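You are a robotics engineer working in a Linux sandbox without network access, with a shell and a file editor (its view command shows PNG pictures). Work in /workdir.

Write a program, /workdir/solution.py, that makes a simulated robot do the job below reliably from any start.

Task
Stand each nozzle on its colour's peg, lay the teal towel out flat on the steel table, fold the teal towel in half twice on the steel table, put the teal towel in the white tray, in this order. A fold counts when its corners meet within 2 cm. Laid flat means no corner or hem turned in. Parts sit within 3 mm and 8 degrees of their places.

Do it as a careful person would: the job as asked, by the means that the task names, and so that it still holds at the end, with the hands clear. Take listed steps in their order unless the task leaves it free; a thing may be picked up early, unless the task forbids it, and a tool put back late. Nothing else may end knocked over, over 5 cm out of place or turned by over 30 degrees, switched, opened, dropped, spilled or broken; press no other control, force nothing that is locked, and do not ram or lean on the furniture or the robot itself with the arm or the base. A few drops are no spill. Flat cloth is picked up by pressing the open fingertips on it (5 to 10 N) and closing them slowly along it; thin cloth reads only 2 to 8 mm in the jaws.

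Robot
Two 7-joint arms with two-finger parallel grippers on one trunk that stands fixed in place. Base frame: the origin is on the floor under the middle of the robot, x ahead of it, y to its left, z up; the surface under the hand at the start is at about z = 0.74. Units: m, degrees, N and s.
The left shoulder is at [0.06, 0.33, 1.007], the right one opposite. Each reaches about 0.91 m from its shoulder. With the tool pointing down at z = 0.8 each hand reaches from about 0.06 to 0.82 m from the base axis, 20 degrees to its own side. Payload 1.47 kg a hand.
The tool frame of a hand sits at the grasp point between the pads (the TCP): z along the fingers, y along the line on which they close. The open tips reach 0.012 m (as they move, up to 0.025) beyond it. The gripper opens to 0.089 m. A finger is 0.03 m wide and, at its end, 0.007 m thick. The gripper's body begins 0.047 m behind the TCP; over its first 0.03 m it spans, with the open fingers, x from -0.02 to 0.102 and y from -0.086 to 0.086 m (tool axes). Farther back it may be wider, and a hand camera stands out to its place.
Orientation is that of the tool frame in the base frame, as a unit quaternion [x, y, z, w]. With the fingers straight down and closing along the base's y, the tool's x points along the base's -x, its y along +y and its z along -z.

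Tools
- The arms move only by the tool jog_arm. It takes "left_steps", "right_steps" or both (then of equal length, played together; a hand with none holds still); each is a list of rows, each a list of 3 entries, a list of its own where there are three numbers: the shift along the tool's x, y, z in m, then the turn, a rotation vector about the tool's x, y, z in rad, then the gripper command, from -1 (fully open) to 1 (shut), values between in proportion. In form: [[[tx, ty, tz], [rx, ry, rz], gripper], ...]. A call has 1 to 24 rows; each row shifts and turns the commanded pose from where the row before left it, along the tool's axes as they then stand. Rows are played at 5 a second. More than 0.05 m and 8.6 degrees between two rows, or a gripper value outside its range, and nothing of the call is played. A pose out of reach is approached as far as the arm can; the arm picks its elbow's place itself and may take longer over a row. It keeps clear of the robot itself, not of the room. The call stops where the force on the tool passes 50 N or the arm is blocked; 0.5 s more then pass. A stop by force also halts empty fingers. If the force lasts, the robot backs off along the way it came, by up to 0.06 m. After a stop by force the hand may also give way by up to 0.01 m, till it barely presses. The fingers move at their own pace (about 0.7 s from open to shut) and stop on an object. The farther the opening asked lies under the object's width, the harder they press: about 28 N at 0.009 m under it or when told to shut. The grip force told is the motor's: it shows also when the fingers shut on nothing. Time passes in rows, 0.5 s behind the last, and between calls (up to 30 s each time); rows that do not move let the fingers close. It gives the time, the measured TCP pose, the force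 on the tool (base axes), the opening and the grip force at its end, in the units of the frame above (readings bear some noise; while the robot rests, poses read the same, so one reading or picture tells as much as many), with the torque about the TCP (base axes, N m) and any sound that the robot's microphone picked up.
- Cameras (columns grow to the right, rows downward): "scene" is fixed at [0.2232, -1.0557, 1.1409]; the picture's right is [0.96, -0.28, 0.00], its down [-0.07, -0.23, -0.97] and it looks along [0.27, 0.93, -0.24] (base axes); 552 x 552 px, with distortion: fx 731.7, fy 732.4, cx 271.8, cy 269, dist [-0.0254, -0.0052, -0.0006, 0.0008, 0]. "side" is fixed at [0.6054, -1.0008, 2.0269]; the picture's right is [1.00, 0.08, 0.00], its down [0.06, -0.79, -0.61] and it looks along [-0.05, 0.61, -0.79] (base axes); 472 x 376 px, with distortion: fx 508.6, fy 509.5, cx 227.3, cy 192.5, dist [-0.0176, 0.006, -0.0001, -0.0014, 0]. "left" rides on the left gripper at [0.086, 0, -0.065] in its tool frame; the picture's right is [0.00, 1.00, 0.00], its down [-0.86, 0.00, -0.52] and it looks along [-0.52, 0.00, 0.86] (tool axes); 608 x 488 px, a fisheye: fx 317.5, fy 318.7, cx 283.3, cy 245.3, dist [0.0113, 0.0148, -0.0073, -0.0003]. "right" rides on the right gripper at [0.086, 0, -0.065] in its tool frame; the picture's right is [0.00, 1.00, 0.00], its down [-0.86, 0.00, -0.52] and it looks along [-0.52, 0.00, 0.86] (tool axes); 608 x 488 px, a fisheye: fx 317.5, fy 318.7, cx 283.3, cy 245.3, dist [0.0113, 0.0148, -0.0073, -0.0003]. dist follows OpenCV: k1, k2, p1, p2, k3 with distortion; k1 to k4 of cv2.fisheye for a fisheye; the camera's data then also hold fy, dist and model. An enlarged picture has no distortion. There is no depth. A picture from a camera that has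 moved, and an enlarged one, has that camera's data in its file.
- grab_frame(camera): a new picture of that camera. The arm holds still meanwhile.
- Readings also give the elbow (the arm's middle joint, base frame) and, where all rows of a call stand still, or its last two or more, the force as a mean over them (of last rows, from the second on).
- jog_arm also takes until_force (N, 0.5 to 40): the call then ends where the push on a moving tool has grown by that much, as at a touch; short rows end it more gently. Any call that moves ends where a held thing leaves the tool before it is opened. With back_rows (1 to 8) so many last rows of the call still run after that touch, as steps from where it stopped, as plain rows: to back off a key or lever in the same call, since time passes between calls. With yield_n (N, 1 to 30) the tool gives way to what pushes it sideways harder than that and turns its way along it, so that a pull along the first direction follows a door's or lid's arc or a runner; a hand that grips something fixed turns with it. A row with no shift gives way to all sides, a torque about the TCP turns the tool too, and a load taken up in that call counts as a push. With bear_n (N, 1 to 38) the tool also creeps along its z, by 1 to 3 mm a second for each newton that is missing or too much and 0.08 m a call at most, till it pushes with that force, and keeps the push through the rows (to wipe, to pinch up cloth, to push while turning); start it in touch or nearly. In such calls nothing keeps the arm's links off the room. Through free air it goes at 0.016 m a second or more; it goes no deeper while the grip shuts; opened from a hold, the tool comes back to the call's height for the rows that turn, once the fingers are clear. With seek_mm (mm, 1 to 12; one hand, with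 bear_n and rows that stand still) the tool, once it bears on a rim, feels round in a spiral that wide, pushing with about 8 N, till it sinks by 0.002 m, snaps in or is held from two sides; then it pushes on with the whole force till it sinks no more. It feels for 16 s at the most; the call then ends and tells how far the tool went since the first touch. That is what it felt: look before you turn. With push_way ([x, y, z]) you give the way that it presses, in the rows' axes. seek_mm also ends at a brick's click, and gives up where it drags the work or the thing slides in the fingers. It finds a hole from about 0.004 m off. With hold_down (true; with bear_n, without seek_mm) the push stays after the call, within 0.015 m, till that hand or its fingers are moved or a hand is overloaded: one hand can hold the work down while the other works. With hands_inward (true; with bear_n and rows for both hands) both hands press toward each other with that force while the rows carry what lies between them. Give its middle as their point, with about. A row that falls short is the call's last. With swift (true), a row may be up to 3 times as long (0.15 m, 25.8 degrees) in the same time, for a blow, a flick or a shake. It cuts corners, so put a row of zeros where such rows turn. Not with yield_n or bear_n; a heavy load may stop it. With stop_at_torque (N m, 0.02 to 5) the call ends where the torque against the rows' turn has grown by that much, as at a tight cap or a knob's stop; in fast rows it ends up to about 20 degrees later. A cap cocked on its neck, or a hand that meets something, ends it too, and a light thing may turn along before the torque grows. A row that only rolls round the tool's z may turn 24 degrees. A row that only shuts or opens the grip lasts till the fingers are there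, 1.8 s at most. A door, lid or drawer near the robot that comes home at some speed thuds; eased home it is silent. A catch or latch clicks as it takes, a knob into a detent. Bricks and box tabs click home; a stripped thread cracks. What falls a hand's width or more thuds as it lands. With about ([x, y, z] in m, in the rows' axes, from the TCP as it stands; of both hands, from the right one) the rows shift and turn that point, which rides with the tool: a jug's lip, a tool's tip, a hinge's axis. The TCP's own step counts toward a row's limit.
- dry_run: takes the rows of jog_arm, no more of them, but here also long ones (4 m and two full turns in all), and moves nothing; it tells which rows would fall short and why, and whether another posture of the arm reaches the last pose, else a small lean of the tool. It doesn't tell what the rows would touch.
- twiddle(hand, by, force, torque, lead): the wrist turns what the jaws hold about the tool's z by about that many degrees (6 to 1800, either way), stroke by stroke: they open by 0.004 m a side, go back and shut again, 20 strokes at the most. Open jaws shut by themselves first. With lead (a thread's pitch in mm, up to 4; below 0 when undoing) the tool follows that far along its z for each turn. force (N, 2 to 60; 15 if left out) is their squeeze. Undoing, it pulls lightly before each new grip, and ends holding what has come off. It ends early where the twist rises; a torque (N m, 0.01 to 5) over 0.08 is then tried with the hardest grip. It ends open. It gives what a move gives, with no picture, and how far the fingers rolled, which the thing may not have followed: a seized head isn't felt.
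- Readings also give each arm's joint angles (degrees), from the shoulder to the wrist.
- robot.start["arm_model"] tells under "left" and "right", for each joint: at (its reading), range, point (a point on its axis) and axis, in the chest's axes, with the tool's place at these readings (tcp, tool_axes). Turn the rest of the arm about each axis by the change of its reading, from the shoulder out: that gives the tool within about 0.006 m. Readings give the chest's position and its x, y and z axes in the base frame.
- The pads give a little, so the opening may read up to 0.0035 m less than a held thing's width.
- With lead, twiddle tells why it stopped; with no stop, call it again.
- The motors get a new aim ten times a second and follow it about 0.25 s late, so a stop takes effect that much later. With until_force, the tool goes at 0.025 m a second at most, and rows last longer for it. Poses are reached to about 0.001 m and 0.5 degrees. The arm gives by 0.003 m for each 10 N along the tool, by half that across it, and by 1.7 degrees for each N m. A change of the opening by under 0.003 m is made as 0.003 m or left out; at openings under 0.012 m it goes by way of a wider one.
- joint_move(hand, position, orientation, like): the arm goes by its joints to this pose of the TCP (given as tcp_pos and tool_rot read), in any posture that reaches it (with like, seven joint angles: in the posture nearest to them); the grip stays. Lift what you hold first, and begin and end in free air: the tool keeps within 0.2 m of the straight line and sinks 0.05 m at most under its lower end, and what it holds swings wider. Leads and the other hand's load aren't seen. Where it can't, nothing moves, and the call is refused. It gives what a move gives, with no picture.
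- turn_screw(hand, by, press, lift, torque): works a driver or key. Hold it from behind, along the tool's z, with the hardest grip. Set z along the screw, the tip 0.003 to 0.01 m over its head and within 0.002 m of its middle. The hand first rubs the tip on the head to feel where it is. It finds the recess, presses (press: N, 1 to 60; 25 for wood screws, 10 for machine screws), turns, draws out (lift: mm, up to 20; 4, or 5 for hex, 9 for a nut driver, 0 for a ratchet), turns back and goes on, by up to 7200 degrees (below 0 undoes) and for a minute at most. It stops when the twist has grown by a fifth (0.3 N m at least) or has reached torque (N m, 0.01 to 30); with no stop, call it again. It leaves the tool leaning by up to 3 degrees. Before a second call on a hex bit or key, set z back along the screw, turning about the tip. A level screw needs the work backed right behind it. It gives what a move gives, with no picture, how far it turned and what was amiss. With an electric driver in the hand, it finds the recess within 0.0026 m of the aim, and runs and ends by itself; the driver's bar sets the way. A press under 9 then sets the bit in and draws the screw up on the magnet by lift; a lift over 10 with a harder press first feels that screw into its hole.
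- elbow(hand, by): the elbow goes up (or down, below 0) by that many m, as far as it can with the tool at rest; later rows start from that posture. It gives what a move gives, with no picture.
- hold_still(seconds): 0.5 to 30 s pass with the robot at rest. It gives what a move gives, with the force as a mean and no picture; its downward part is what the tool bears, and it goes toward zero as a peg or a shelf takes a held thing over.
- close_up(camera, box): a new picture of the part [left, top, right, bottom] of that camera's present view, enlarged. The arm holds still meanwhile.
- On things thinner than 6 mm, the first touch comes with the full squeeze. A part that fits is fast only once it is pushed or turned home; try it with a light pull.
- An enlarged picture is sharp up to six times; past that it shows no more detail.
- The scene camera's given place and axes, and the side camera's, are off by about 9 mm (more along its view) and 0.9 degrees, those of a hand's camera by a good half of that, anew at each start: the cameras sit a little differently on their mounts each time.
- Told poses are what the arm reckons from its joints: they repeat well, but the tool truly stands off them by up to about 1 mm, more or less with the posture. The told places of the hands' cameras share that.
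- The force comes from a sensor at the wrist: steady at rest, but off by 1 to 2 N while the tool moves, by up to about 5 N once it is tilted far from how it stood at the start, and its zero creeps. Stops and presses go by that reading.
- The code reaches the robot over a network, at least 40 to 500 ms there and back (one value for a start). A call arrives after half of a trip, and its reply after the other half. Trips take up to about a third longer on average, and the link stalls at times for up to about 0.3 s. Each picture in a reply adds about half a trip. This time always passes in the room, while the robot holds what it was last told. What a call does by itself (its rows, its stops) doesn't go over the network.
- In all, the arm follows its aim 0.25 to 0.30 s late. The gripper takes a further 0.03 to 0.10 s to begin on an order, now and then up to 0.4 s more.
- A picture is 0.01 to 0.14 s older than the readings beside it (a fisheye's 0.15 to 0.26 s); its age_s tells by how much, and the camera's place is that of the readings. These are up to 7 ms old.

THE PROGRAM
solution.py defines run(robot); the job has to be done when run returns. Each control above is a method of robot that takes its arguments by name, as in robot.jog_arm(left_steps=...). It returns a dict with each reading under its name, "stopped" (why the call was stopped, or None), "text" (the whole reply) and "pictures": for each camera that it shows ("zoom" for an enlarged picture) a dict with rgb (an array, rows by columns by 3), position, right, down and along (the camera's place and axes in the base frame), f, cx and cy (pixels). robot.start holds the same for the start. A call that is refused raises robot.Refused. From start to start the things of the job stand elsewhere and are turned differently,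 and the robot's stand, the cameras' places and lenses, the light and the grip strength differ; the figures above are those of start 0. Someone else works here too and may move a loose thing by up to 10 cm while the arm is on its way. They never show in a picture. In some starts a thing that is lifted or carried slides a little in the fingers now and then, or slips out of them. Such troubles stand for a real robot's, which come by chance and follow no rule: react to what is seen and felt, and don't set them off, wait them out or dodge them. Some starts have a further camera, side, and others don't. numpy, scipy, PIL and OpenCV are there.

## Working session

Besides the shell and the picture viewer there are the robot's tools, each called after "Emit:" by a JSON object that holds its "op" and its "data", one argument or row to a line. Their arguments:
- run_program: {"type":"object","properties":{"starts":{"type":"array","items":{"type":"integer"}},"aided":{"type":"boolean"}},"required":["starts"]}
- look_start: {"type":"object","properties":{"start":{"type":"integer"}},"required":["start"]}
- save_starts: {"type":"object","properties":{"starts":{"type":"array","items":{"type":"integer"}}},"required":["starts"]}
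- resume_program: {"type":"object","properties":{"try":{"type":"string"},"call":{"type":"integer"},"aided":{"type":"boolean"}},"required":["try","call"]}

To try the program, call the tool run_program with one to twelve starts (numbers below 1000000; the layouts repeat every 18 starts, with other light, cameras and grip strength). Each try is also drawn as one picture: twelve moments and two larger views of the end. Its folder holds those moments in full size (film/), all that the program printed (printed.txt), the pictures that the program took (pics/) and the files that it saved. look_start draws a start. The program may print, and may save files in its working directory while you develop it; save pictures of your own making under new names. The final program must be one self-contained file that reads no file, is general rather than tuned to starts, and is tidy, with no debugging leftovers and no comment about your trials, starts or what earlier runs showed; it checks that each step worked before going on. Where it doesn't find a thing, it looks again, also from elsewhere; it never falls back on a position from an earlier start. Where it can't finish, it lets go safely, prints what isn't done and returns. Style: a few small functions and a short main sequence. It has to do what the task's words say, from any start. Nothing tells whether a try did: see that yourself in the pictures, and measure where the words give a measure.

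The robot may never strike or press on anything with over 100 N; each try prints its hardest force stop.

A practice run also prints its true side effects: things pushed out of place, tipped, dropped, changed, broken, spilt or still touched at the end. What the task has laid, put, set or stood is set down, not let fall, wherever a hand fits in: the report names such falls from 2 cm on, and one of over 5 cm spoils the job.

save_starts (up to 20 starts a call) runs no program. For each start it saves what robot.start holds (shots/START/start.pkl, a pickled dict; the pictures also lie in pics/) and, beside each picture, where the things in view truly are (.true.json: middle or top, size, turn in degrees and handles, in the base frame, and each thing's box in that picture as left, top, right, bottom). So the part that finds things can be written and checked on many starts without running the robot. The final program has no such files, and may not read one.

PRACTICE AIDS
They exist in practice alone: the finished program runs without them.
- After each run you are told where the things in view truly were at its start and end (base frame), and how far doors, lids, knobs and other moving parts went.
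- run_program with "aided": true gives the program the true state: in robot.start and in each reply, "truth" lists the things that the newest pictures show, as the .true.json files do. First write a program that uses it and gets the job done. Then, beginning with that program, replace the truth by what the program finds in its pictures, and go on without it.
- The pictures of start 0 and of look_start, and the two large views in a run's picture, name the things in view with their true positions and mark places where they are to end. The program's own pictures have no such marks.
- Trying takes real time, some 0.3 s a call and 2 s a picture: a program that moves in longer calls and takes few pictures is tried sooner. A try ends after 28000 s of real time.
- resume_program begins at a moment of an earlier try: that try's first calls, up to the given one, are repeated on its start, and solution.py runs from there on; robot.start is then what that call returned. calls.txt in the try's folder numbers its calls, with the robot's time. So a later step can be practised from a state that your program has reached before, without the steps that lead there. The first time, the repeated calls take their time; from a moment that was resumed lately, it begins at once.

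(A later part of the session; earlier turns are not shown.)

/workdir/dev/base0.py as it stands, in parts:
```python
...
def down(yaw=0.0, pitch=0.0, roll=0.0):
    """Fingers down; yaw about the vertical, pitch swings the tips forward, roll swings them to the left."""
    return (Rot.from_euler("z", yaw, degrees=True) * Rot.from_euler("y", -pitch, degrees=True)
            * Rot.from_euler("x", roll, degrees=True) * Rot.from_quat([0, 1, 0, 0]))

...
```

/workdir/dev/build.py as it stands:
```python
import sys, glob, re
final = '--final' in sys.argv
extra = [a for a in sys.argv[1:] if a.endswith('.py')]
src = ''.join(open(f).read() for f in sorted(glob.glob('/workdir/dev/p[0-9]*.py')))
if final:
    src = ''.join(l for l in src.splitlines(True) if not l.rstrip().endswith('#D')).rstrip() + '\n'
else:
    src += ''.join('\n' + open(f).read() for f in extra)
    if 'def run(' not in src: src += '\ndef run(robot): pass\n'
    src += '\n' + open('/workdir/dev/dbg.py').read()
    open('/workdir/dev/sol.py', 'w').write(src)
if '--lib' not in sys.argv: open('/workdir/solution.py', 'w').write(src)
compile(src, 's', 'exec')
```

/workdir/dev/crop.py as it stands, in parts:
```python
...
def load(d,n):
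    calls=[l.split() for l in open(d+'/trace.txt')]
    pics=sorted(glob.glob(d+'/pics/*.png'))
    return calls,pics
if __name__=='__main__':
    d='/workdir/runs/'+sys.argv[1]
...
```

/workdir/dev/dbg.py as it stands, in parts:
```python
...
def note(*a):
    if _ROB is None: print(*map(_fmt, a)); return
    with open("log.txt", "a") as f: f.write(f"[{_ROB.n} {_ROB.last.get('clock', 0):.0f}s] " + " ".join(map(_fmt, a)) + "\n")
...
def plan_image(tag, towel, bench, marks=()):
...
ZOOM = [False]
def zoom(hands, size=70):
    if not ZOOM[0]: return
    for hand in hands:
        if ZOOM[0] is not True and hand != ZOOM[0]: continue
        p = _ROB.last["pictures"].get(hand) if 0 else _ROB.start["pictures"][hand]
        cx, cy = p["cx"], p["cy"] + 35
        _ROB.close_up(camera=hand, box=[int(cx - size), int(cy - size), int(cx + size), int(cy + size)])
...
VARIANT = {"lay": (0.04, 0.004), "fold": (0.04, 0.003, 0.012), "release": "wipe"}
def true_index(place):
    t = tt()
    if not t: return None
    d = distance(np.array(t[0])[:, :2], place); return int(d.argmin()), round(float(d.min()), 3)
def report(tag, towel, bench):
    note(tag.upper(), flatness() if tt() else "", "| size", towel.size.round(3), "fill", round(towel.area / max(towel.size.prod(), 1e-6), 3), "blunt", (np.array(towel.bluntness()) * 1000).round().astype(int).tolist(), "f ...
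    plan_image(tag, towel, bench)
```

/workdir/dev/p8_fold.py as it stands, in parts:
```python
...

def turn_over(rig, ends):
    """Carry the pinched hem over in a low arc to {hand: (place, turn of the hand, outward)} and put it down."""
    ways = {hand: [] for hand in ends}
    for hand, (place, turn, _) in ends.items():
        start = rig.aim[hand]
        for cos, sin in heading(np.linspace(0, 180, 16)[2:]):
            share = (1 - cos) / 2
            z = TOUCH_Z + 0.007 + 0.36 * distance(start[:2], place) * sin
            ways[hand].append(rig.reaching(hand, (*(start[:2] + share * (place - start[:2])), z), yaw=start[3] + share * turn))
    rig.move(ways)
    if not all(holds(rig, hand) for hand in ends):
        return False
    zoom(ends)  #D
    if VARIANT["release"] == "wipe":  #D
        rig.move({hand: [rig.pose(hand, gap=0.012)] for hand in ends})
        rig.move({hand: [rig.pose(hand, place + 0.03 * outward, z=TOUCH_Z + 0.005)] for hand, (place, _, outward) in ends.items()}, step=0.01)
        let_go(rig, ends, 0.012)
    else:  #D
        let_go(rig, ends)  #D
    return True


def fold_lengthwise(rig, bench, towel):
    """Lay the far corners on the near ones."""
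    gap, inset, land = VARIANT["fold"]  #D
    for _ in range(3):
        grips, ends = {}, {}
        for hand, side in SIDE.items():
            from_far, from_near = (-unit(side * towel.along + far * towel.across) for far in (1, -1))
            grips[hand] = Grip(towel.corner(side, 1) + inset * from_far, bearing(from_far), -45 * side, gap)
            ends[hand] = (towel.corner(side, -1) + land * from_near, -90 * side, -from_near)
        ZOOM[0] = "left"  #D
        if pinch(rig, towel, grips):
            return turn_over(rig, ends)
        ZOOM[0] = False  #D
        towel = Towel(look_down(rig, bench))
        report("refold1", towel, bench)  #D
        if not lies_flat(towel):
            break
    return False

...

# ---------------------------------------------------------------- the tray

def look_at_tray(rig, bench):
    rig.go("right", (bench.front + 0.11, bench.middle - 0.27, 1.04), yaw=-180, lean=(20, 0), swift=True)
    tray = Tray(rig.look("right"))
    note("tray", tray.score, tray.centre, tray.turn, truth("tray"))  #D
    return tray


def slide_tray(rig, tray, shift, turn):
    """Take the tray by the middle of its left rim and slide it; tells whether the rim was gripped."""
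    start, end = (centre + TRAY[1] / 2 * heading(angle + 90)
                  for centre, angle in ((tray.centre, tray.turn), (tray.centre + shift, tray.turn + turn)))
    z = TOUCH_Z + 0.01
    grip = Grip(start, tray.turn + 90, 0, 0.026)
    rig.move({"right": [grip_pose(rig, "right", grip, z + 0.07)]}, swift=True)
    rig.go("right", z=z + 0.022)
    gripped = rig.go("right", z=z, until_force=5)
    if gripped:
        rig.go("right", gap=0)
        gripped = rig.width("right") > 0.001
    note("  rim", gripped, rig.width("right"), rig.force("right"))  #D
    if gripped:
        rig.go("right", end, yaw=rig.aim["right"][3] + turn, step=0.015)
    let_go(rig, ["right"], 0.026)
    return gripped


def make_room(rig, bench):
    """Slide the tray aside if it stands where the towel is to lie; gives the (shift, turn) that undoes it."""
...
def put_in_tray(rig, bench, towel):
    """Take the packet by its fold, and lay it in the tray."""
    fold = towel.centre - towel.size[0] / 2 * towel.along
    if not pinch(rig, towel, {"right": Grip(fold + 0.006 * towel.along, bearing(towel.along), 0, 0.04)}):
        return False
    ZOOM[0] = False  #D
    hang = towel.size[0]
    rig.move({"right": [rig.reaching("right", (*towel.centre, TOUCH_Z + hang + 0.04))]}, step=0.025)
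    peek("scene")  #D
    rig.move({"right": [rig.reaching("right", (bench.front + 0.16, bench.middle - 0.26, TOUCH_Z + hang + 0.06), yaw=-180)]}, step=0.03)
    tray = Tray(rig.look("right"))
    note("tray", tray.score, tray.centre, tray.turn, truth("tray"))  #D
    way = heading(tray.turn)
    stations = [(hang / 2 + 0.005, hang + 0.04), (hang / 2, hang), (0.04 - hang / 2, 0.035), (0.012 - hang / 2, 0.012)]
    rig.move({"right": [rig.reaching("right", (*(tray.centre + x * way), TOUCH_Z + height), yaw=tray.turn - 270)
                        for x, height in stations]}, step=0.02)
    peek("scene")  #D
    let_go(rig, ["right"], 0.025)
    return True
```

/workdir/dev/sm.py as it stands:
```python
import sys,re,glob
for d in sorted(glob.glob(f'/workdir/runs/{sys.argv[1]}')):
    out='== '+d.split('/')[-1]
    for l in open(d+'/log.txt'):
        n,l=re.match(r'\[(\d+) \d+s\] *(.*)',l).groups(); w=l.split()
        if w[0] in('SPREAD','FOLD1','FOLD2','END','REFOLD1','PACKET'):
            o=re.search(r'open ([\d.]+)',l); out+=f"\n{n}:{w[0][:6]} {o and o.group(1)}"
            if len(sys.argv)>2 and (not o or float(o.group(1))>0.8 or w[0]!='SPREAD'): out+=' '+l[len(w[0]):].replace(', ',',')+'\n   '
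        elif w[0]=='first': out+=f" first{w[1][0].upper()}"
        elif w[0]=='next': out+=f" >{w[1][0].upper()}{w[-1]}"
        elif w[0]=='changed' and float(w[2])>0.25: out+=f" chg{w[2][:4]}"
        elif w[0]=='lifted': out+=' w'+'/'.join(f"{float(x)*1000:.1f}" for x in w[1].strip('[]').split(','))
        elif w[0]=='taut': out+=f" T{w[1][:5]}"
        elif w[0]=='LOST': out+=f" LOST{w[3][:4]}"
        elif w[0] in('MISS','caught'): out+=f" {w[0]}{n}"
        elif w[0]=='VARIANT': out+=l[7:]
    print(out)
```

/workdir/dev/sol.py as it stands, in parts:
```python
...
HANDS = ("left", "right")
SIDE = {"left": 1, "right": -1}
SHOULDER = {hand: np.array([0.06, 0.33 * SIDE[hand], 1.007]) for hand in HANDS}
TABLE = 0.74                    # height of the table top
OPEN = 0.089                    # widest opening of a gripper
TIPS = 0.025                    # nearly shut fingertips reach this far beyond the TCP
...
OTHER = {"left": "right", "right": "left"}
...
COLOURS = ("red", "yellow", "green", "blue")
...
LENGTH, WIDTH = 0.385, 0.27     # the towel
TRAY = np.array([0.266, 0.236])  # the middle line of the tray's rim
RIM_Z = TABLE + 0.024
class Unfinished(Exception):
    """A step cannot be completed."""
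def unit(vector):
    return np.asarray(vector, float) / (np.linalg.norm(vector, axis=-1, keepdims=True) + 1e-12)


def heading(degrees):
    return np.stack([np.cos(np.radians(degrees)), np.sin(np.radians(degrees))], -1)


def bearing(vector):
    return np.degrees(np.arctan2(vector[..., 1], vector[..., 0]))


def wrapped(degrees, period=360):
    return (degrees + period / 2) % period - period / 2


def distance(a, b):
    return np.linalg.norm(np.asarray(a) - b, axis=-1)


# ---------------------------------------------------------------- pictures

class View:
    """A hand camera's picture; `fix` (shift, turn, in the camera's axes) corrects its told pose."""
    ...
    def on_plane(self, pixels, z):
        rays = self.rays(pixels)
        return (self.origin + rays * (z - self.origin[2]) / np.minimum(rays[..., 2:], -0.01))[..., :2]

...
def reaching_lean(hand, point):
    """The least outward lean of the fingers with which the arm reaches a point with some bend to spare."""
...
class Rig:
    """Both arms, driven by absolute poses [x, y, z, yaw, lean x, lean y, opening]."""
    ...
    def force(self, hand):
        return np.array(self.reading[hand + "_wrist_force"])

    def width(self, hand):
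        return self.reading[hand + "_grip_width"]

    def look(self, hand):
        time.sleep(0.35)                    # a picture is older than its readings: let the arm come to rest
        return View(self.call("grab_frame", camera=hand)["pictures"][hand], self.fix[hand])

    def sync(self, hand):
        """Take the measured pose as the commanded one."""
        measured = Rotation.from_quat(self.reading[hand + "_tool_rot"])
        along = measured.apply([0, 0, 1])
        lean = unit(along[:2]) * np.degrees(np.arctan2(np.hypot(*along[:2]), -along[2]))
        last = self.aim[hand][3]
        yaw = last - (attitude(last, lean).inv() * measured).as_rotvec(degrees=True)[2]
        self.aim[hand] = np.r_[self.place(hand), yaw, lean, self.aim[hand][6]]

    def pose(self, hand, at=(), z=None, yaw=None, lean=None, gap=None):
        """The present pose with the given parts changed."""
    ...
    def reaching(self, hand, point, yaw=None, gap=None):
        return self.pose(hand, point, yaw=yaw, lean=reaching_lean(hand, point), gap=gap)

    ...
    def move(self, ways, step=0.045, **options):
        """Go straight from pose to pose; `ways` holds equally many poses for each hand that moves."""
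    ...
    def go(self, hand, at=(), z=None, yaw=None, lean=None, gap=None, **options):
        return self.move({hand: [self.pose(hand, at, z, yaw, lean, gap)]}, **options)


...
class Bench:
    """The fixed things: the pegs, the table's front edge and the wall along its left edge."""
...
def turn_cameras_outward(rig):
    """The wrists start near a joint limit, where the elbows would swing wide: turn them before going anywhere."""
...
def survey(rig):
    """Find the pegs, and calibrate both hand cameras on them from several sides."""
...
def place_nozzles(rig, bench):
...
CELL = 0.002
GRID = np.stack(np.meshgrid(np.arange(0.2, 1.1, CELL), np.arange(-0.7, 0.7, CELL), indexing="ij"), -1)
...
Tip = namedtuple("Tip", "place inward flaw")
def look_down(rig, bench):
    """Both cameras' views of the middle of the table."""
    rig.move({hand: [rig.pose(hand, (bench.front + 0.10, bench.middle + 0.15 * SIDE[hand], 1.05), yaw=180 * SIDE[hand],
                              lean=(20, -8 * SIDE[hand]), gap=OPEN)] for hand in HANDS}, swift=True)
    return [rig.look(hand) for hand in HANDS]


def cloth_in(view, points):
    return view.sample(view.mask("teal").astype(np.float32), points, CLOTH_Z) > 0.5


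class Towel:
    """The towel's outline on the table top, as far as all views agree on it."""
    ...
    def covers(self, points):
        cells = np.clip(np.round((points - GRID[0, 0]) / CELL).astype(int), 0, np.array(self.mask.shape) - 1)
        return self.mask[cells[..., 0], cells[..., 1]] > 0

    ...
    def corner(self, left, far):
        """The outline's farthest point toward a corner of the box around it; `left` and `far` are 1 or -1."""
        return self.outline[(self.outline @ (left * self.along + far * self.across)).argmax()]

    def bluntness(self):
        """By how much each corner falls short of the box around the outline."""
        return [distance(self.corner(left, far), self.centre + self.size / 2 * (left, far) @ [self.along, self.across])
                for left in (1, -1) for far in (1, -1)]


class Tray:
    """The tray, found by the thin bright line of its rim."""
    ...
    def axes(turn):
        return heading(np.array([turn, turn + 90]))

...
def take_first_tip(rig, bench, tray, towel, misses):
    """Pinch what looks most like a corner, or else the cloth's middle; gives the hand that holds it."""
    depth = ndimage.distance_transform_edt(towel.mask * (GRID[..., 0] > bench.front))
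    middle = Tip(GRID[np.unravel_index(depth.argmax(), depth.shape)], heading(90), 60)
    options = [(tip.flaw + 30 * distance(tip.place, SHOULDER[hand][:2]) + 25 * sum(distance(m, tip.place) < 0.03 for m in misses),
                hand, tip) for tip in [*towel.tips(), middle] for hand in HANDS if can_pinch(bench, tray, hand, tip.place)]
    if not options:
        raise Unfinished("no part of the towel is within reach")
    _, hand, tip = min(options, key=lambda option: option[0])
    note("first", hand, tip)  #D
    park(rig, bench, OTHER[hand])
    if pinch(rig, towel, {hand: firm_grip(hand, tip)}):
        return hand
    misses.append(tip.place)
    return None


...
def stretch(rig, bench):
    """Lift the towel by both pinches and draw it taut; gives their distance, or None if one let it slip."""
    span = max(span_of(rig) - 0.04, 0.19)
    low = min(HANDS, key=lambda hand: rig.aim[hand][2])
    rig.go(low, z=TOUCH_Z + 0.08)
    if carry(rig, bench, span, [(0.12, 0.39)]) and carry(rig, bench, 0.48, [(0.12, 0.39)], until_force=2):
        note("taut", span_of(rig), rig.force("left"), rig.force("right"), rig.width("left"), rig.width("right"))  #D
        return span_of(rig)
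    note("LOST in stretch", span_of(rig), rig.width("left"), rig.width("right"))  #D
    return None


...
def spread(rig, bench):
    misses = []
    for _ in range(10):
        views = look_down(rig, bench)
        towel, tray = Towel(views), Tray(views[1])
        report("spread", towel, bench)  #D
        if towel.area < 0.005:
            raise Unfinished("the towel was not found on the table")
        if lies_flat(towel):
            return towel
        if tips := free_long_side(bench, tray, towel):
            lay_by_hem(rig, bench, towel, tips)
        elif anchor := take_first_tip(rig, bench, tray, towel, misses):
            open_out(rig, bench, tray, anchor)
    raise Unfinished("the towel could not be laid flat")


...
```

View /workdir/pics/v.png

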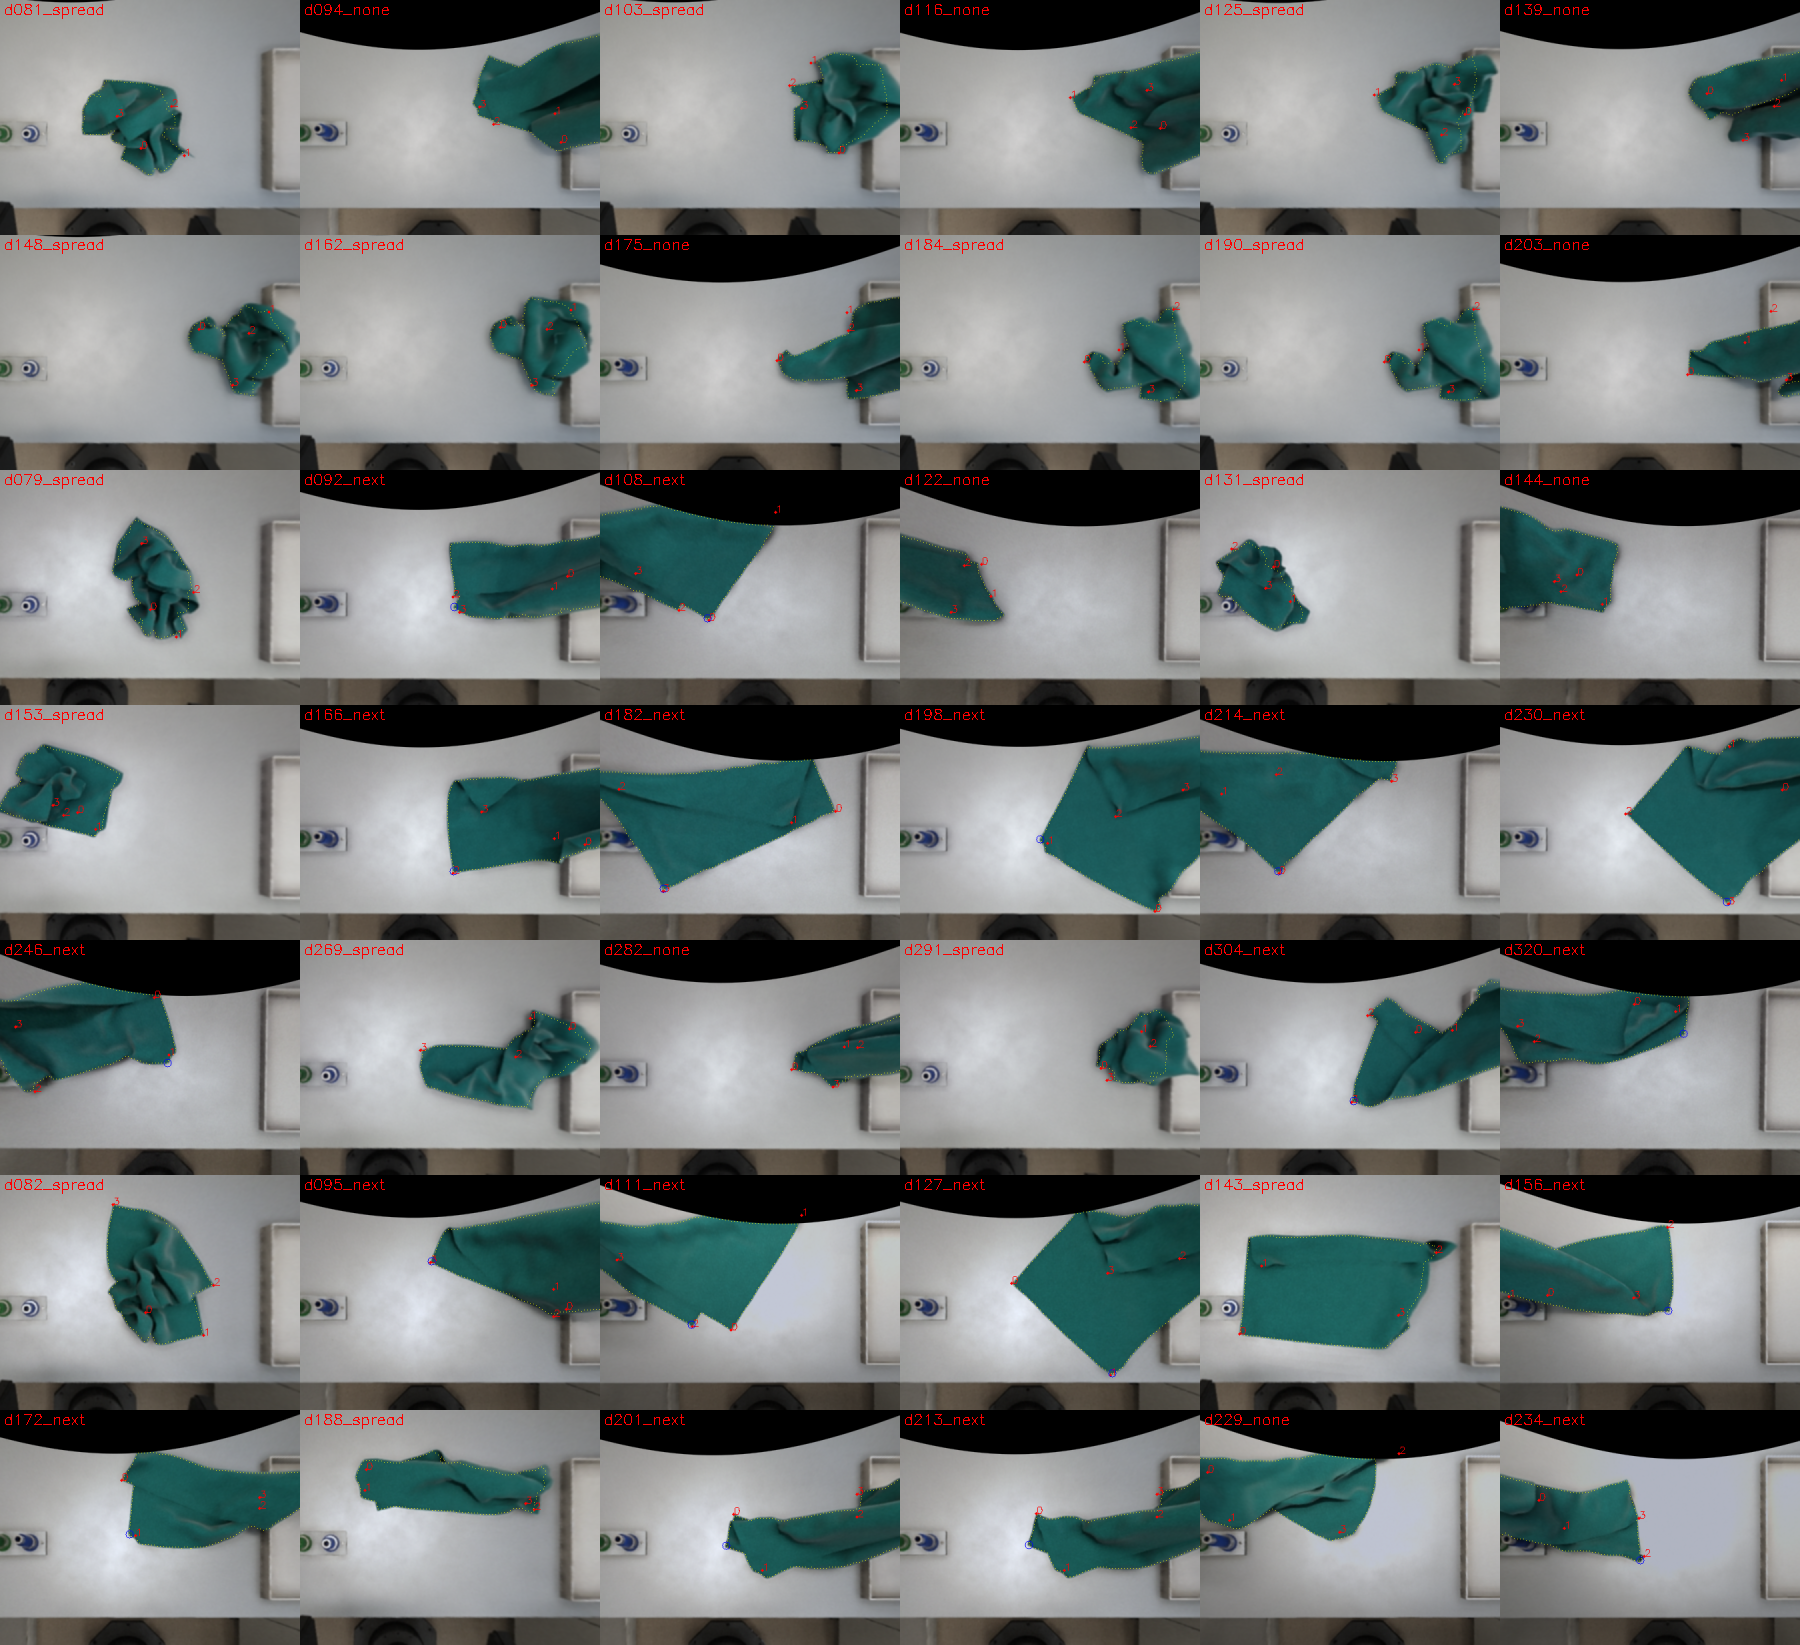

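```bash
cd /workdir/dev; mkdir -p old; cp p6_cloth.py old/p6_010.py; cp p7_spread.py old/p7_010.py; cp p8_fold.py old/p8_010.py
cat > p6_cloth.py <<'EOF'
# ---------------------------------------------------------------- handling cloth

TOUCH_Z = TABLE + TIPS          # TCP height at which the fingertips meet the table
PINCH_GAP, PINCH_INSET = 0.04, 0.015
BITE = PINCH_INSET + PINCH_GAP / 2                   # so much cloth is gathered into the jaws at a corner
Grip = namedtuple("Grip", "place closing camera")    # bearings of the jaws' line and, roughly, of the camera


def corner_grip(place, inward, camera):
    return Grip(place + PINCH_INSET * inward, bearing(inward), camera)


def grip_pose(rig, hand, grip, z, gap=PINCH_GAP):
    """The pose for a grip, leaning only about the jaws' line so that both fingertips stay level."""
    need = reaching_lean(hand, (*grip.place, TOUCH_Z))
    closing = grip.closing
    if need.any():
        closing = bearing(need) + 90 + np.clip(wrapped(closing - bearing(need) - 90, 180), -55, 55)
    yaws = SIDE[hand] * ((SIDE[hand] * (closing + 90) - 25) % 180 + np.array([25, 205]))
    yaw = max((yaw for yaw in yaws if abs(yaw) < 305), key=lambda yaw: -heading(yaw) @ heading(grip.camera))
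    lean = heading(yaw) * (need @ need) / (need @ heading(yaw)) if need.any() else need
    return rig.pose(hand, grip.place, z, yaw, lean, gap)


def can_pinch(bench, tray, hand, grip):
    """Whether the hand reaches the place, with its fingertips on the table and clear of the rack and the tray's rim."""
    prints = grip.place + np.array(list(itertools.product((-0.027, 0.027), (-0.015, 0.015)))) @ Tray.axes(grip.closing)
    outside = tray.outside(prints)
    return (prints[:, 0].min() > bench.front - 0.01 and np.linalg.norm(reaching_lean(hand, (*grip.place, TOUCH_Z))) < 22
            and (outside.min() > 0.005 or outside.max() < -0.005)
            and min(distance(prints, peg).min() for peg in bench.pegs.values()) > 0.037)


def holds(rig, hand):
    return rig.aim[hand][6] == 0 and rig.width(hand) > 0.0007


def still_there(rig, hand, towel, place):
    patch = place + np.stack(np.meshgrid(*[np.arange(-0.03, 0.031, CELL)] * 2), -1)
    changed = np.mean(cloth_in(rig.look(hand), patch) != towel.covers(patch))
    note("  changed", hand, changed)  #D
    return changed < 0.3


def pinch(rig, towel, grips):
    """Press the open fingertips on the cloth, close them along it and lift a little; tells whether all hold."""
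    above = {hand: grip_pose(rig, hand, grip, TOUCH_Z + 0.09) for hand, grip in grips.items()}
    rig.move({hand: [pose] for hand, pose in above.items()}, swift=True)
    if not all(distance(rig.place(hand), above[hand][:3]) < 0.006 and still_there(rig, hand, towel, grip.place)
               for hand, grip in grips.items()):
        return False
    rig.move({hand: [rig.pose(hand, z=TOUCH_Z + 0.03)] for hand in grips})
    for hand in grips:
        rig.go(hand, z=TOUCH_Z - 0.005, until_force=4)
    rig.move({hand: [rig.pose(hand, z=rig.aim[hand][2] - 0.0045)] for hand in grips})
    note("  press", [(rig.aim[hand].round(3), rig.force(hand)[2]) for hand in grips])  #D
    if all(rig.place(hand)[2] < TOUCH_Z + 0.018 for hand in grips):
        rig.move({hand: [rig.pose(hand, gap=share * PINCH_GAP) for share in (0.7, 0.4, 0)] for hand in grips})
        rig.move({hand: [rig.pose(hand, z=rig.aim[hand][2] + 0.02)] for hand in grips}, step=0.01)
        note("  lifted", [rig.width(hand) for hand in grips])  #D
        zoom(grips)  #D
        if all(holds(rig, hand) for hand in grips):
            return True
    let_go(rig, grips)
    return False


def let_go(rig, hands, gap=0.035):
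    rig.move({hand: [rig.pose(hand, gap=gap)] for hand in hands})
    zoom(hands)  #D
    rig.move({hand: [rig.pose(hand, z=max(rig.aim[hand][2] + 0.03, TOUCH_Z + 0.09))] for hand in hands})


def park(rig, bench, hand):
    rig.move({hand: [rig.pose(hand, (0.38, bench.middle + 0.37 * SIDE[hand], 1.08), yaw=180 * SIDE[hand], lean=(0, 0))]},
             swift=True)


def span_of(rig):
    return distance(rig.place("left"), rig.place("right"))


def carry(rig, bench, span, stations, yaws=None, **options):
    """Move both hands abreast, `span` apart, through (distance from the front edge, height) stations."""
    middle = bench.middle + max(span - LENGTH + 0.03, 0) / 2 * (stations[-1][1] < 0.1)
    rig.move({hand: [rig.reaching(hand, (bench.front + x, middle + SIDE[hand] * span / 2, TOUCH_Z + height),
                                  yaw=yaws and yaws[hand]) for x, height in stations] for hand in HANDS}, **options)
    return all(holds(rig, hand) for hand in HANDS)


def trail(rig, bench, hand):
    """Hang the towel from one pinch and draw it across the table, so that its farthest corner trails behind."""
    side = SIDE[hand]
    rig.move({OTHER[hand]: [rig.pose(OTHER[hand], z=max(rig.aim[OTHER[hand]][2], 0.9), gap=OPEN)]})
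    park(rig, bench, OTHER[hand])
    rig.move({hand: [rig.pose(hand, z=max(rig.aim[hand][2], TOUCH_Z + 0.15)),
                     *(rig.reaching(hand, (bench.front + x, bench.middle + y * side, TOUCH_Z + height), yaw=200 * side)
                       for x, y, height in ((0.14, -0.13, 0.43), (0.16, -0.01, 0.37), (0.19, 0.19, 0.18)))]})


def put_down(rig, bench, hand):
    """End a trail: lower the pinch to the table and let go of it."""
    rig.move({hand: [rig.reaching(hand, (bench.front + 0.28, bench.middle + 0.17 * SIDE[hand], TOUCH_Z + 0.02))]})
    let_go(rig, [hand])
    park(rig, bench, hand)


def set_down(rig, bench):
    """Bring whatever cloth is still held down onto the middle of the table, and let go of it."""
    hands = [hand for hand in HANDS if holds(rig, hand)]
    if len(hands) == 2:
        carry(rig, bench, min(span_of(rig), 0.3), [(0.2, 0.01)])
    elif hands:
        trail(rig, bench, hands[0])
        put_down(rig, bench, hands[0])
    let_go(rig, HANDS)


EOF
cat > p7_spread.py <<'EOF'
# ---------------------------------------------------------------- spreading the towel

LAYING = np.array([(-0.01, 0.26), (0.08, 0.22), (0.27, 0.035), (0.30, 0.005)])     # (from the front edge, height)


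def tip_grip(hand, tip):
    return corner_grip(tip.place, tip.inward, 50 * SIDE[hand])


def take_first_tip(rig, bench, tray, towel, misses):
    """Pinch what looks most like a corner, or else the cloth's middle; gives the hand that holds it."""
    depth = ndimage.distance_transform_edt(towel.mask * (GRID[..., 0] > bench.front))
    middle = Tip(GRID[np.unravel_index(depth.argmax(), depth.shape)], heading(90), 60)
    options = [(tip.flaw + 30 * distance(tip.place, SHOULDER[hand][:2]) + 25 * sum(distance(m, tip.place) < 0.03 for m in misses),
                hand, tip) for tip in [*towel.tips(), middle] for hand in HANDS if can_pinch(bench, tray, hand, tip_grip(hand, tip))]
    if not options:
        raise Unfinished("no part of the towel is within reach")
    _, hand, tip = min(options, key=lambda option: option[0])
    note("first", hand, tip, true_index(tip.place))  #D
    park(rig, bench, OTHER[hand])
    if pinch(rig, towel, {hand: tip_grip(hand, tip)}):
        return hand
    misses.append(tip.place)
    return None


def take_trailing_tip(rig, bench, tray, hand):
    """Pinch the corner that trails behind the other hand, which lets go first if it is in the way."""
    anchor = OTHER[hand]
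    for _ in range(3):
        rig.go(hand, (bench.front + 0.05, bench.middle + 0.12 * SIDE[hand], 1.02), yaw=180 * SIDE[hand], lean=(20, 0),
               gap=OPEN, swift=True)
        towel = Towel([rig.look(hand)])
        tips = [tip for tip in towel.tips() if can_pinch(bench, tray, hand, tip_grip(hand, tip))
                and SIDE[hand] * (tip.place[1] - bench.middle) > -0.13]
        tip = max(tips, key=lambda tip: SIDE[hand] * tip.place[1] - 0.0007 * tip.flaw, default=None)
        plan_image("next", towel, bench, [tip.place] if tip else [])  #D
        note("next", hand, tip, tip and true_index(tip.place))  #D
        if holds(rig, anchor) and (tip is None or distance(tip.place, rig.place(anchor)[:2]) < 0.2):
            put_down(rig, bench, anchor)
        elif tip and pinch(rig, towel, {hand: tip_grip(hand, tip)}):
            return True
    return False


def stretch(rig, bench, yaws):
    """Lift the towel by both pinches and draw it taut; gives their distance, or None if one let it slip."""
    span = max(span_of(rig) - 0.04, 0.19)
    rig.move({hand: [rig.pose(hand, z=max(rig.aim[hand][2], TOUCH_Z + 0.08))] for hand in HANDS})
    if carry(rig, bench, span, [(0.13, 0.33)], yaws) and carry(rig, bench, 0.48, [(0.13, 0.33)], until_force=2):
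        note("taut", span_of(rig), rig.force("left"), rig.force("right"), rig.width("left"), rig.width("right"))  #D
        return span_of(rig)
    note("LOST in stretch", span_of(rig), rig.width("left"), rig.width("right"))  #D
    return None


def lay(rig, bench, span, way=1, release="plain"):
    """Lay the hanging towel down, the hands moving away from the robot (`way` 1) or toward it (-1)."""
    stations = LAYING.copy() if way > 0 else LAYING * [-1, 1] + [0.345, 0]
    if release == "drop": stations[-1] += [-0.01 * way, 0.02]  #D
    if not (carry(rig, bench, span, stations[:1]) and carry(rig, bench, span, stations[1:], step=0.03)):
        return set_down(rig, bench)
    outward = {hand: unit([way, SIDE[hand]]) for hand in HANDS}
    zoom(HANDS)  #D
    if release == "reverse":  #D
        rig.move({hand: [rig.pose(hand, z=TOUCH_Z - 0.002)] for hand in HANDS})  #D
        rig.move({hand: [rig.pose(hand, rig.aim[hand][:2] + k * 0.017 * outward[hand], gap=k * 0.034) for k in (0.33, 0.66, 1)] for hand in HANDS})  #D
    if release == "wipe":  #D
        rig.move({hand: [rig.pose(hand, gap=0.014)] for hand in HANDS})  #D
        rig.move({hand: [rig.pose(hand, rig.aim[hand][:2] + 0.03 * outward[hand])] for hand in HANDS}, step=0.01)  #D
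        return let_go(rig, HANDS, 0.014)  #D
    let_go(rig, HANDS)


def lay_by_diagonal(rig, bench, tray, anchor):
    """Go hand over hand to the trailing corner until two opposite corners are held; laid so, a long hem lies free."""
    for attempt in range(4):
        hand = OTHER[anchor]
        trail(rig, bench, anchor)
        if not (holds(rig, anchor) and take_trailing_tip(rig, bench, tray, hand)):
            break
        span = holds(rig, anchor) and stretch(rig, bench, {hand: 200 * SIDE[hand] for hand in HANDS})
        if span and (span > 0.42 or attempt == 3):
            return lay(rig, bench, span - 0.035)
        anchor = hand if holds(rig, hand) else anchor
        if not holds(rig, anchor):
            break
    set_down(rig, bench)


def free_hems(bench, tray, towel):
    """Pairs of tips with what may be a whole long hem between them, as (flaw, {hand: grip}, side of the cloth)."""
    found = []
    for left, right in itertools.permutations(towel.tips(), 2):
        hem = left.place - right.place
        normal = heading(bearing(hem) - 90)
        way = np.sign(normal @ (left.inward + right.inward))
        line = np.linspace(left.place, right.place, 20)[2:-2]
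        grips = {hand: corner_grip(tip.place, tip.inward, 45 * SIDE[hand]) for hand, tip in zip(HANDS, (left, right))}
        if (abs(np.linalg.norm(hem) - LENGTH + 0.01) < 0.035 and abs(bearing(hem) - 90) < 50
                and min(left.flaw, right.flaw) < 30 and towel.covers(line + 0.025 * way * normal).mean() > 0.85
                and towel.covers(line - 0.02 * way * normal).mean() < 0.35
                and all(can_pinch(bench, tray, hand, grip) for hand, grip in grips.items())):
            found.append((2 * min(left.flaw, right.flaw) + 0.3 * max(left.flaw, right.flaw), grips, way))
    return found


def lay_by_hem(rig, bench, towel, grips, way, flip=False, release="plain"):
    """Lift the towel by the ends of a long hem and lay it down again with the other hem trailing."""
    if flip:  #D
        grips = {hand: grip._replace(camera=(225 if way > 0 else -45) * SIDE[hand]) for hand, grip in grips.items()}  #D
    note("hem", way, flip, release, [true_index(g.place) for g in grips.values()])  #D
    if not pinch(rig, towel, grips):
        return
    yaws = {}
    for hand, grip in grips.items():
        yaw = rig.aim[hand][3]
        closing = grip.closing + wrapped(yaw - 90 - grip.closing, 180)
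        yaws[hand] = yaw + wrapped(bearing(np.array([way, SIDE[hand] * (1 if flip else -1)])) - closing)
        yaws[hand] = SIDE[hand] * np.clip(SIDE[hand] * yaws[hand], 30, 305)
    if span := stretch(rig, bench, yaws):
        lay(rig, bench, span - 0.018, way if flip else -way, release)
    else:
        set_down(rig, bench)


def lies_flat(towel):
    return (np.abs(towel.size - [LENGTH, WIDTH]).max() < 0.014 and max(towel.bluntness()) < 0.012
            and towel.area > 0.95 * towel.size.prod())


def spread(rig, bench):
    misses, held, stalls, area = [], 1, 0, 0
    plan = list(VARIANT["plan"])  #D
    for count in range(11):
        views = look_down(rig, bench)
        towel, tray = Towel(views), Tray(views[1])
        report("spread", towel, bench)  #D
        if towel.area < 0.005:
            raise Unfinished("the towel was not found on the table")
        if lies_flat(towel) and count > 4 or count == 10 and towel.area > 0.085:  #D
            return towel
        stalls = stalls + 1 if towel.area < min(area + 0.005, 0.75 * LENGTH * WIDTH) else 0
        area = towel.area
        hems = free_hems(bench, tray, towel)
        if hems and stalls < 2:
            _, grips, way = min(hems, key=lambda hem: hem[0] + 25 * (hem[2] == -held))
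            flip, release = plan[count % len(plan)]  #D
            ZOOM[0] = "left" if area > 0.08 else False  #D
            lay_by_hem(rig, bench, towel, grips, way, flip, release)
            ZOOM[0] = False  #D
            held = way if flip else -way
        elif anchor := take_first_tip(rig, bench, tray, towel, misses):
            lay_by_diagonal(rig, bench, tray, anchor)
            held, stalls, area = 1, 0, 0
    raise Unfinished("the towel could not be laid flat")


EOF
python - <<'EOF'
s=open('p8_fold.py').read()
a=s.index('def turn_over'); b=s.index('# ---------------------------------------------------------------- the tray')
new='''def turn_over(rig, ends):
    """Carry the pinched hem over in a low arc to {hand: (place, turn of the hand, outward)} and put it down."""
    ways = {hand: [] for hand in ends}
    for hand, (place, turn, _) in ends.items():
        start = rig.aim[hand]
        for cos, sin in heading(np.linspace(0, 180, 16)[2:]):
            share = (1 - cos) / 2
            z = TOUCH_Z + 0.007 + 0.36 * distance(start[:2], place) * sin
            ways[hand].append(rig.reaching(hand, (*(start[:2] + share * (place - start[:2])), z), yaw=start[3] + share * turn))
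    rig.move(ways)
    if not all(holds(rig, hand) for hand in ends):
        return False
    zoom(ends)  #D
    if VARIANT["release"] == "wipe":  #D
        rig.move({hand: [rig.pose(hand, gap=0.014)] for hand in ends})
        rig.move({hand: [rig.pose(hand, place + 0.035 * outward)] for hand, (place, _, outward) in ends.items()}, step=0.01)
        let_go(rig, ends, 0.014)
    else:  #D
        let_go(rig, ends)  #D
    return True


def fold_lengthwise(rig, bench, towel):
    """Lay the far corners on the near ones."""
    for _ in range(3):
        grips, ends = {}, {}
        for hand, side in SIDE.items():
            from_far, from_near = (-unit(side * towel.along + far * towel.across) for far in (1, -1))
            grips[hand] = corner_grip(towel.corner(side, 1), from_far, -45 * side)
            ends[hand] = (towel.corner(side, -1) + VARIANT["land"] * from_near, -90 * side, -from_near)
        ZOOM[0] = "left"  #D
        if pinch(rig, towel, grips):
            return turn_over(rig, ends)
        ZOOM[0] = False  #D
        towel = Towel(look_down(rig, bench))
        report("refold1", towel, bench)  #D
    return False


def fold_across(rig, bench, towel):
    """Lay the strip's right end on its left end."""
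    park(rig, bench, "left")
    right, left = (towel.centre + way * towel.size[0] / 2 * towel.along for way in (-1, 1))
    ZOOM[0] = "right"  #D
    return (pinch(rig, towel, {"right": corner_grip(right, towel.along, 0)})
            and turn_over(rig, {"right": (left - VARIANT["land"] * towel.along, 0, towel.along)}))


'''
s=s[:a]+new+s[b:]
s=s.replace('''    grip = Grip(start, tray.turn + 90, 0, 0.026)
    rig.move({"right": [grip_pose(rig, "right", grip, z + 0.07)]}, swift=True)''','''    rig.move({"right": [grip_pose(rig, "right", Grip(start, tray.turn + 90, 0), z + 0.07, 0.026)]}, swift=True)''')
s=s.replace('Grip(fold + 0.006 * towel.along, bearing(towel.along), 0, 0.04)','corner_grip(fold, towel.along, 0)')
open('p8_fold.py','w').write(s)
EOF
cat > e9.py <<'EOF'
def run(robot):
    seed = int(abs(robot.start["left_tcp_pos"][0]) * 1e4) + int(abs(robot.start["right_tcp_pos"][0]) * 1e4)
    plan = [(False, "plain"), (True, "wipe"), (False, "drop"), (True, "plain"), (False, "reverse")]
    VARIANT["plan"] = plan[seed % 5:] + plan[:seed % 5]
    VARIANT["release"] = ["wipe", "open"][seed // 5 % 2]
    VARIANT["land"] = 0.025
    note("VARIANT", VARIANT["release"])
    rig = Rig(robot)
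    bench = survey(rig)
    place_nozzles(rig, bench)
    park(rig, bench, "left")
    undo = make_room(rig, bench)
    try:
        towel = spread(rig, bench)
    except Unfinished as e:
        print(e); return
    if not fold_lengthwise(rig, bench, towel): return
    ZOOM[0] = False
    towel = Towel(look_down(rig, bench)); report("fold1", towel, bench)
    if not fold_across(rig, bench, towel): return
    ZOOM[0] = False
    towel = Towel(look_down(rig, bench)); report("fold2", towel, bench)
    park(rig, bench, "left")
    slide_tray(rig, look_at_tray(rig, bench), undo[:2], undo[2])
    put_in_tray(rig, bench, towel)
    towel = Towel(look_down(rig, bench)); report("end", towel, bench)
EOF
python - <<'EOF'
s=open('/workdir/dev/sm.py').read()
s=s.replace('''        elif w[0]=='first': out+=f" first{w[1][0].upper()}"''','''        elif w[0]=='first': out+=f" first{w[1][0].upper()}{w[-1]}"
        elif w[0]=='hem': out+=f" HEM{w[1][:-1]}{' flip' if w[2]=='True' else ''} {w[3]} {w[4]}"''')
open('/workdir/dev/sm.py','w').write(s)
EOF
python build.py e9.py && python -c "import sol"; grep -n "def put_in_tray" -A22 p8_fold.py | head -5; cat off.py
```

```text
91:def put_in_tray(rig, bench, towel):
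92-    """Take the packet by its fold, and lay it in the tray."""
93-    fold = towel.centre - towel.size[0] / 2 * towel.along
94-    if not pinch(rig, towel, {"right": corner_grip(fold, towel.along, 0)}):
95-        return False
import json,glob,numpy as np,cv2,re
def load(f):
    p=json.load(open(f[:-4]+'.json')); p['rgb']=cv2.imread(f)[:,:,::-1].copy()
    for k in('position','right','down','along'): p[k]=np.array(p[k])
    return p
def pics(d,pat='*'):
    return sorted(f for f in glob.glob(f'{d}/pics/{pat}.png'))
class R: pass
def fixes(d):
    for l in open(d+'/log.txt'):
        if 'calib' in l:
            v=np.array(eval(re.search(r'fix (\[.*?\])',l).group(1)))/1000
            return dict(left=v[:6],right=v[6:])
def truths(d):
    return dict(eval(l) for l in open(d+'/truths.txt'))
```

```bash
cd /workdir/dev; ls /workdir/shots | head -3; cat > fake.py <<'EOF'
"""A kinematic stand-in for the robot, to catch coding errors before a slow run."""
import pickle,sys,os,numpy as np,cv2
from scipy.spatial.transform import Rotation as R
import sol
from sol import *
import time; time.sleep=lambda s:None
class Fake:
    class Refused(Exception): pass
    def __init__(s,shapes):
        s.start=pickle.load(open('/workdir/shots/0/start.pkl','rb')); s.r={k:v for k,v in s.start.items() if k not in('pictures','truth')}
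        s.shapes=shapes; s.k=0; s.n=0; s.was=False; s.tray=np.array([0.615,-0.405])
    def reply(s,**k):
        s.n+=1
        if s.n>3000: raise SystemExit('too many calls')
        return dict(s.r,**dict(dict(stopped=None,text='',pictures={}),**k))
    def jog_arm(s,**k):
        stopped=None
        for h in HANDS:
            rows=k.get(h+'_steps',[]); assert len(rows)<=24
            p=np.array(s.r[h+'_tcp_pos']); q=R.from_quat(s.r[h+'_tool_rot'])
            for t,w,g in rows:
                m=3 if k.get('swift') else 1
                assert np.linalg.norm(t)<=0.05*m and np.degrees(np.linalg.norm(w))<=8.6*m,(t,w)
                p=p+q.apply(t); q=q*R.from_rotvec(w); old=s.r[h+'_grip_width']; s.r[h+'_grip_width']=max((1-g)/2*OPEN,0.002)
                if old<0.003 and s.r[h+'_grip_width']>0.003: s.was=True
                if k.get('until_force')==2 and abs(p[1]+0.06)>s.span/2: stopped='force'; break
            if rows and p[2]<TOUCH_Z and 'until_force' in k: p[2]=TOUCH_Z+0.002; stopped='force'
            s.r[h+'_tcp_pos']=p.tolist(); s.r[h+'_tool_rot']=q.as_quat().tolist()
        return s.reply(stopped=stopped)
    span=0.43
    def __getattr__(s,name): return lambda **k:s.reply()
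    def grab_frame(s,camera):
        if camera=='scene': return s.reply()
        if s.was: s.k=min(s.k+1,len(s.shapes)-1); s.was=False
        p=dict(s.start['pictures'][camera]); q=R.from_quat(s.r[camera+'_tool_rot'])
        p.update(position=np.array(s.r[camera+'_tcp_pos'])+q.apply([0.086,0,-0.065]),right=q.apply([0,1,0]),down=q.apply([-0.857,0,-0.515]),along=q.apply([-0.515,0,0.857]))
        v=View(p,np.zeros(6)); h,w=p['rgb'].shape[:2]; px=np.stack(np.meshgrid(np.arange(w),np.arange(h)),-1)
        g=v.on_plane(px,TABLE+0.002); im=np.full((h,w,3),170,np.uint8)
        top=np.zeros((1200,1600),np.uint8); cv2.fillPoly(top,[((np.array(s.shapes[s.k])+[0,0.8])*1000)[:,::-1].astype(np.int32)],1)
        g2=v.on_plane(px,RIM_Z); im[abs((abs(g2-s.tray)-TRAY/2).max(-1))<0.002]=230
        im[cv2.remap(top,((g[...,1]+0.8)*1000).astype(np.float32),(g[...,0]*1000).astype(np.float32),cv2.INTER_NEAREST)>0]=(20,110,108)
        p['rgb']=im
        return s.reply(pictures={camera:p})
class B: pass
def bench():
    b=Bench.__new__(Bench); b.pegs=dict(zip(COLOURS,np.array([[0.59,0.336-0.054*i] for i in range(4)]))); b.rack=np.array([0.59,0.255]); b.front=0.448; b.wall=0.5; b.middle=-0.0615; return b
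def rect(x0,x1,y0,y1): return [(x0,y0),(x1,y0),(x1,y1),(x0,y1)]
heap=[(0.55,-0.1),(0.62,-0.16),(0.7,-0.1),(0.7,0.02),(0.6,0.05)]
tri=[(0.72,0.16),(0.72,-0.28),(0.51,-0.14)]
flat=rect(0.48,0.75,-0.254,0.131); strip=rect(0.48,0.615,-0.254,0.131); packet=rect(0.48,0.615,-0.06,0.131)
if __name__=='__main__':
    os.makedirs('/tmp/f',exist_ok=True); os.chdir('/tmp/f'); open('log.txt','w')
    sol.survey=lambda rig:(turn_cameras_outward(rig),bench())[1]; sol.place_nozzles=lambda *a:None; sol.Rig.tuck_elbow=lambda *a:None
    sol.run(Fake(eval(sys.argv[1])))
    os.system("grep -v -e changed -e press -e lifted log.txt | cut -c1-130 | tail -%s"%(sys.argv[2] if len(sys.argv)>2 else 30))
EOF
python fake.py "[heap,tri,flat,flat,flat,flat,strip,packet]" 40
```

```text
0
1
10
[0 0s] VARIANT wipe
[5 0s] tray 0.0698 [0.614,-0.404] 0. None
[8 0s] SPREAD  | size [0.194,0.143] fill 0.79 blunt [38,3,56,32] flaws [25,17,30,13,7]
[8 0s] first left [[0.6005,0.0494],[0.4393,-0.8983],7.5296] None
[21 0s] next right [[0.6206,-0.1586],[0.0344,0.9994],10.8062] None
[31 0s] taut 0.48 [0.0,0.0,0.0] [0.0,0.0,0.0] 0.002 0.002
[38 0s] SPREAD  | size [0.438,0.21] fill 0.507 blunt [0,210,0,140] flaws [10,43,63]
[38 0s] hem 1. True plain [None,None]
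[50 0s] taut 0.48 [0.0,0.0,0.0] [0.0,0.0,0.0] 0.002 0.002
[57 0s] SPREAD  | size [0.386,0.27] fill 1.002 blunt [2,2,0,0] flaws [8,9,5,6]
[57 0s] hem 1. False reverse [None,None]
[70 0s] taut 0.48 [0.0,0.0,0.0] [0.0,0.0,0.0] 0.002 0.002
[81 0s] SPREAD  | size [0.386,0.27] fill 1.001 blunt [2,2,0,0] flaws [8,9,5,8]
[81 0s] hem -1. False plain [None,None]
[94 0s] taut 0.48 [0.0,0.0,0.0] [0.0,0.0,0.0] 0.002 0.002
[103 0s] SPREAD  | size [0.386,0.27] fill 1.002 blunt [2,2,0,0] flaws [7,9,5,7]
[103 0s] hem 1. True wipe [None,None]
[116 0s] taut 0.48 [0.0,0.0,0.0] [0.0,0.0,0.0] 0.002 0.002
[127 0s] SPREAD  | size [0.386,0.27] fill 1.002 blunt [2,2,0,0] flaws [7,9,5,6]
[147 0s] FOLD1  | size [0.386,0.134] fill 1.008 blunt [2,2,2,0] flaws [8,5,6,7]
[166 0s] FOLD2  | size [0.192,0.134] fill 1.006 blunt [2,2,0,2] flaws [7,11,6,7]
[169 0s] tray 0.0698 [0.614,-0.404] 0. None
[173 0s]   rim True 0.002 [0.0,0.0,0.0]
[187 0s] tray 0.0699 [0.614,-0.406] 0. None
[195 0s] END  | size [0.192,0.134] fill 1.006 blunt [2,2,0,2] flaws [8,11,6,6]
```

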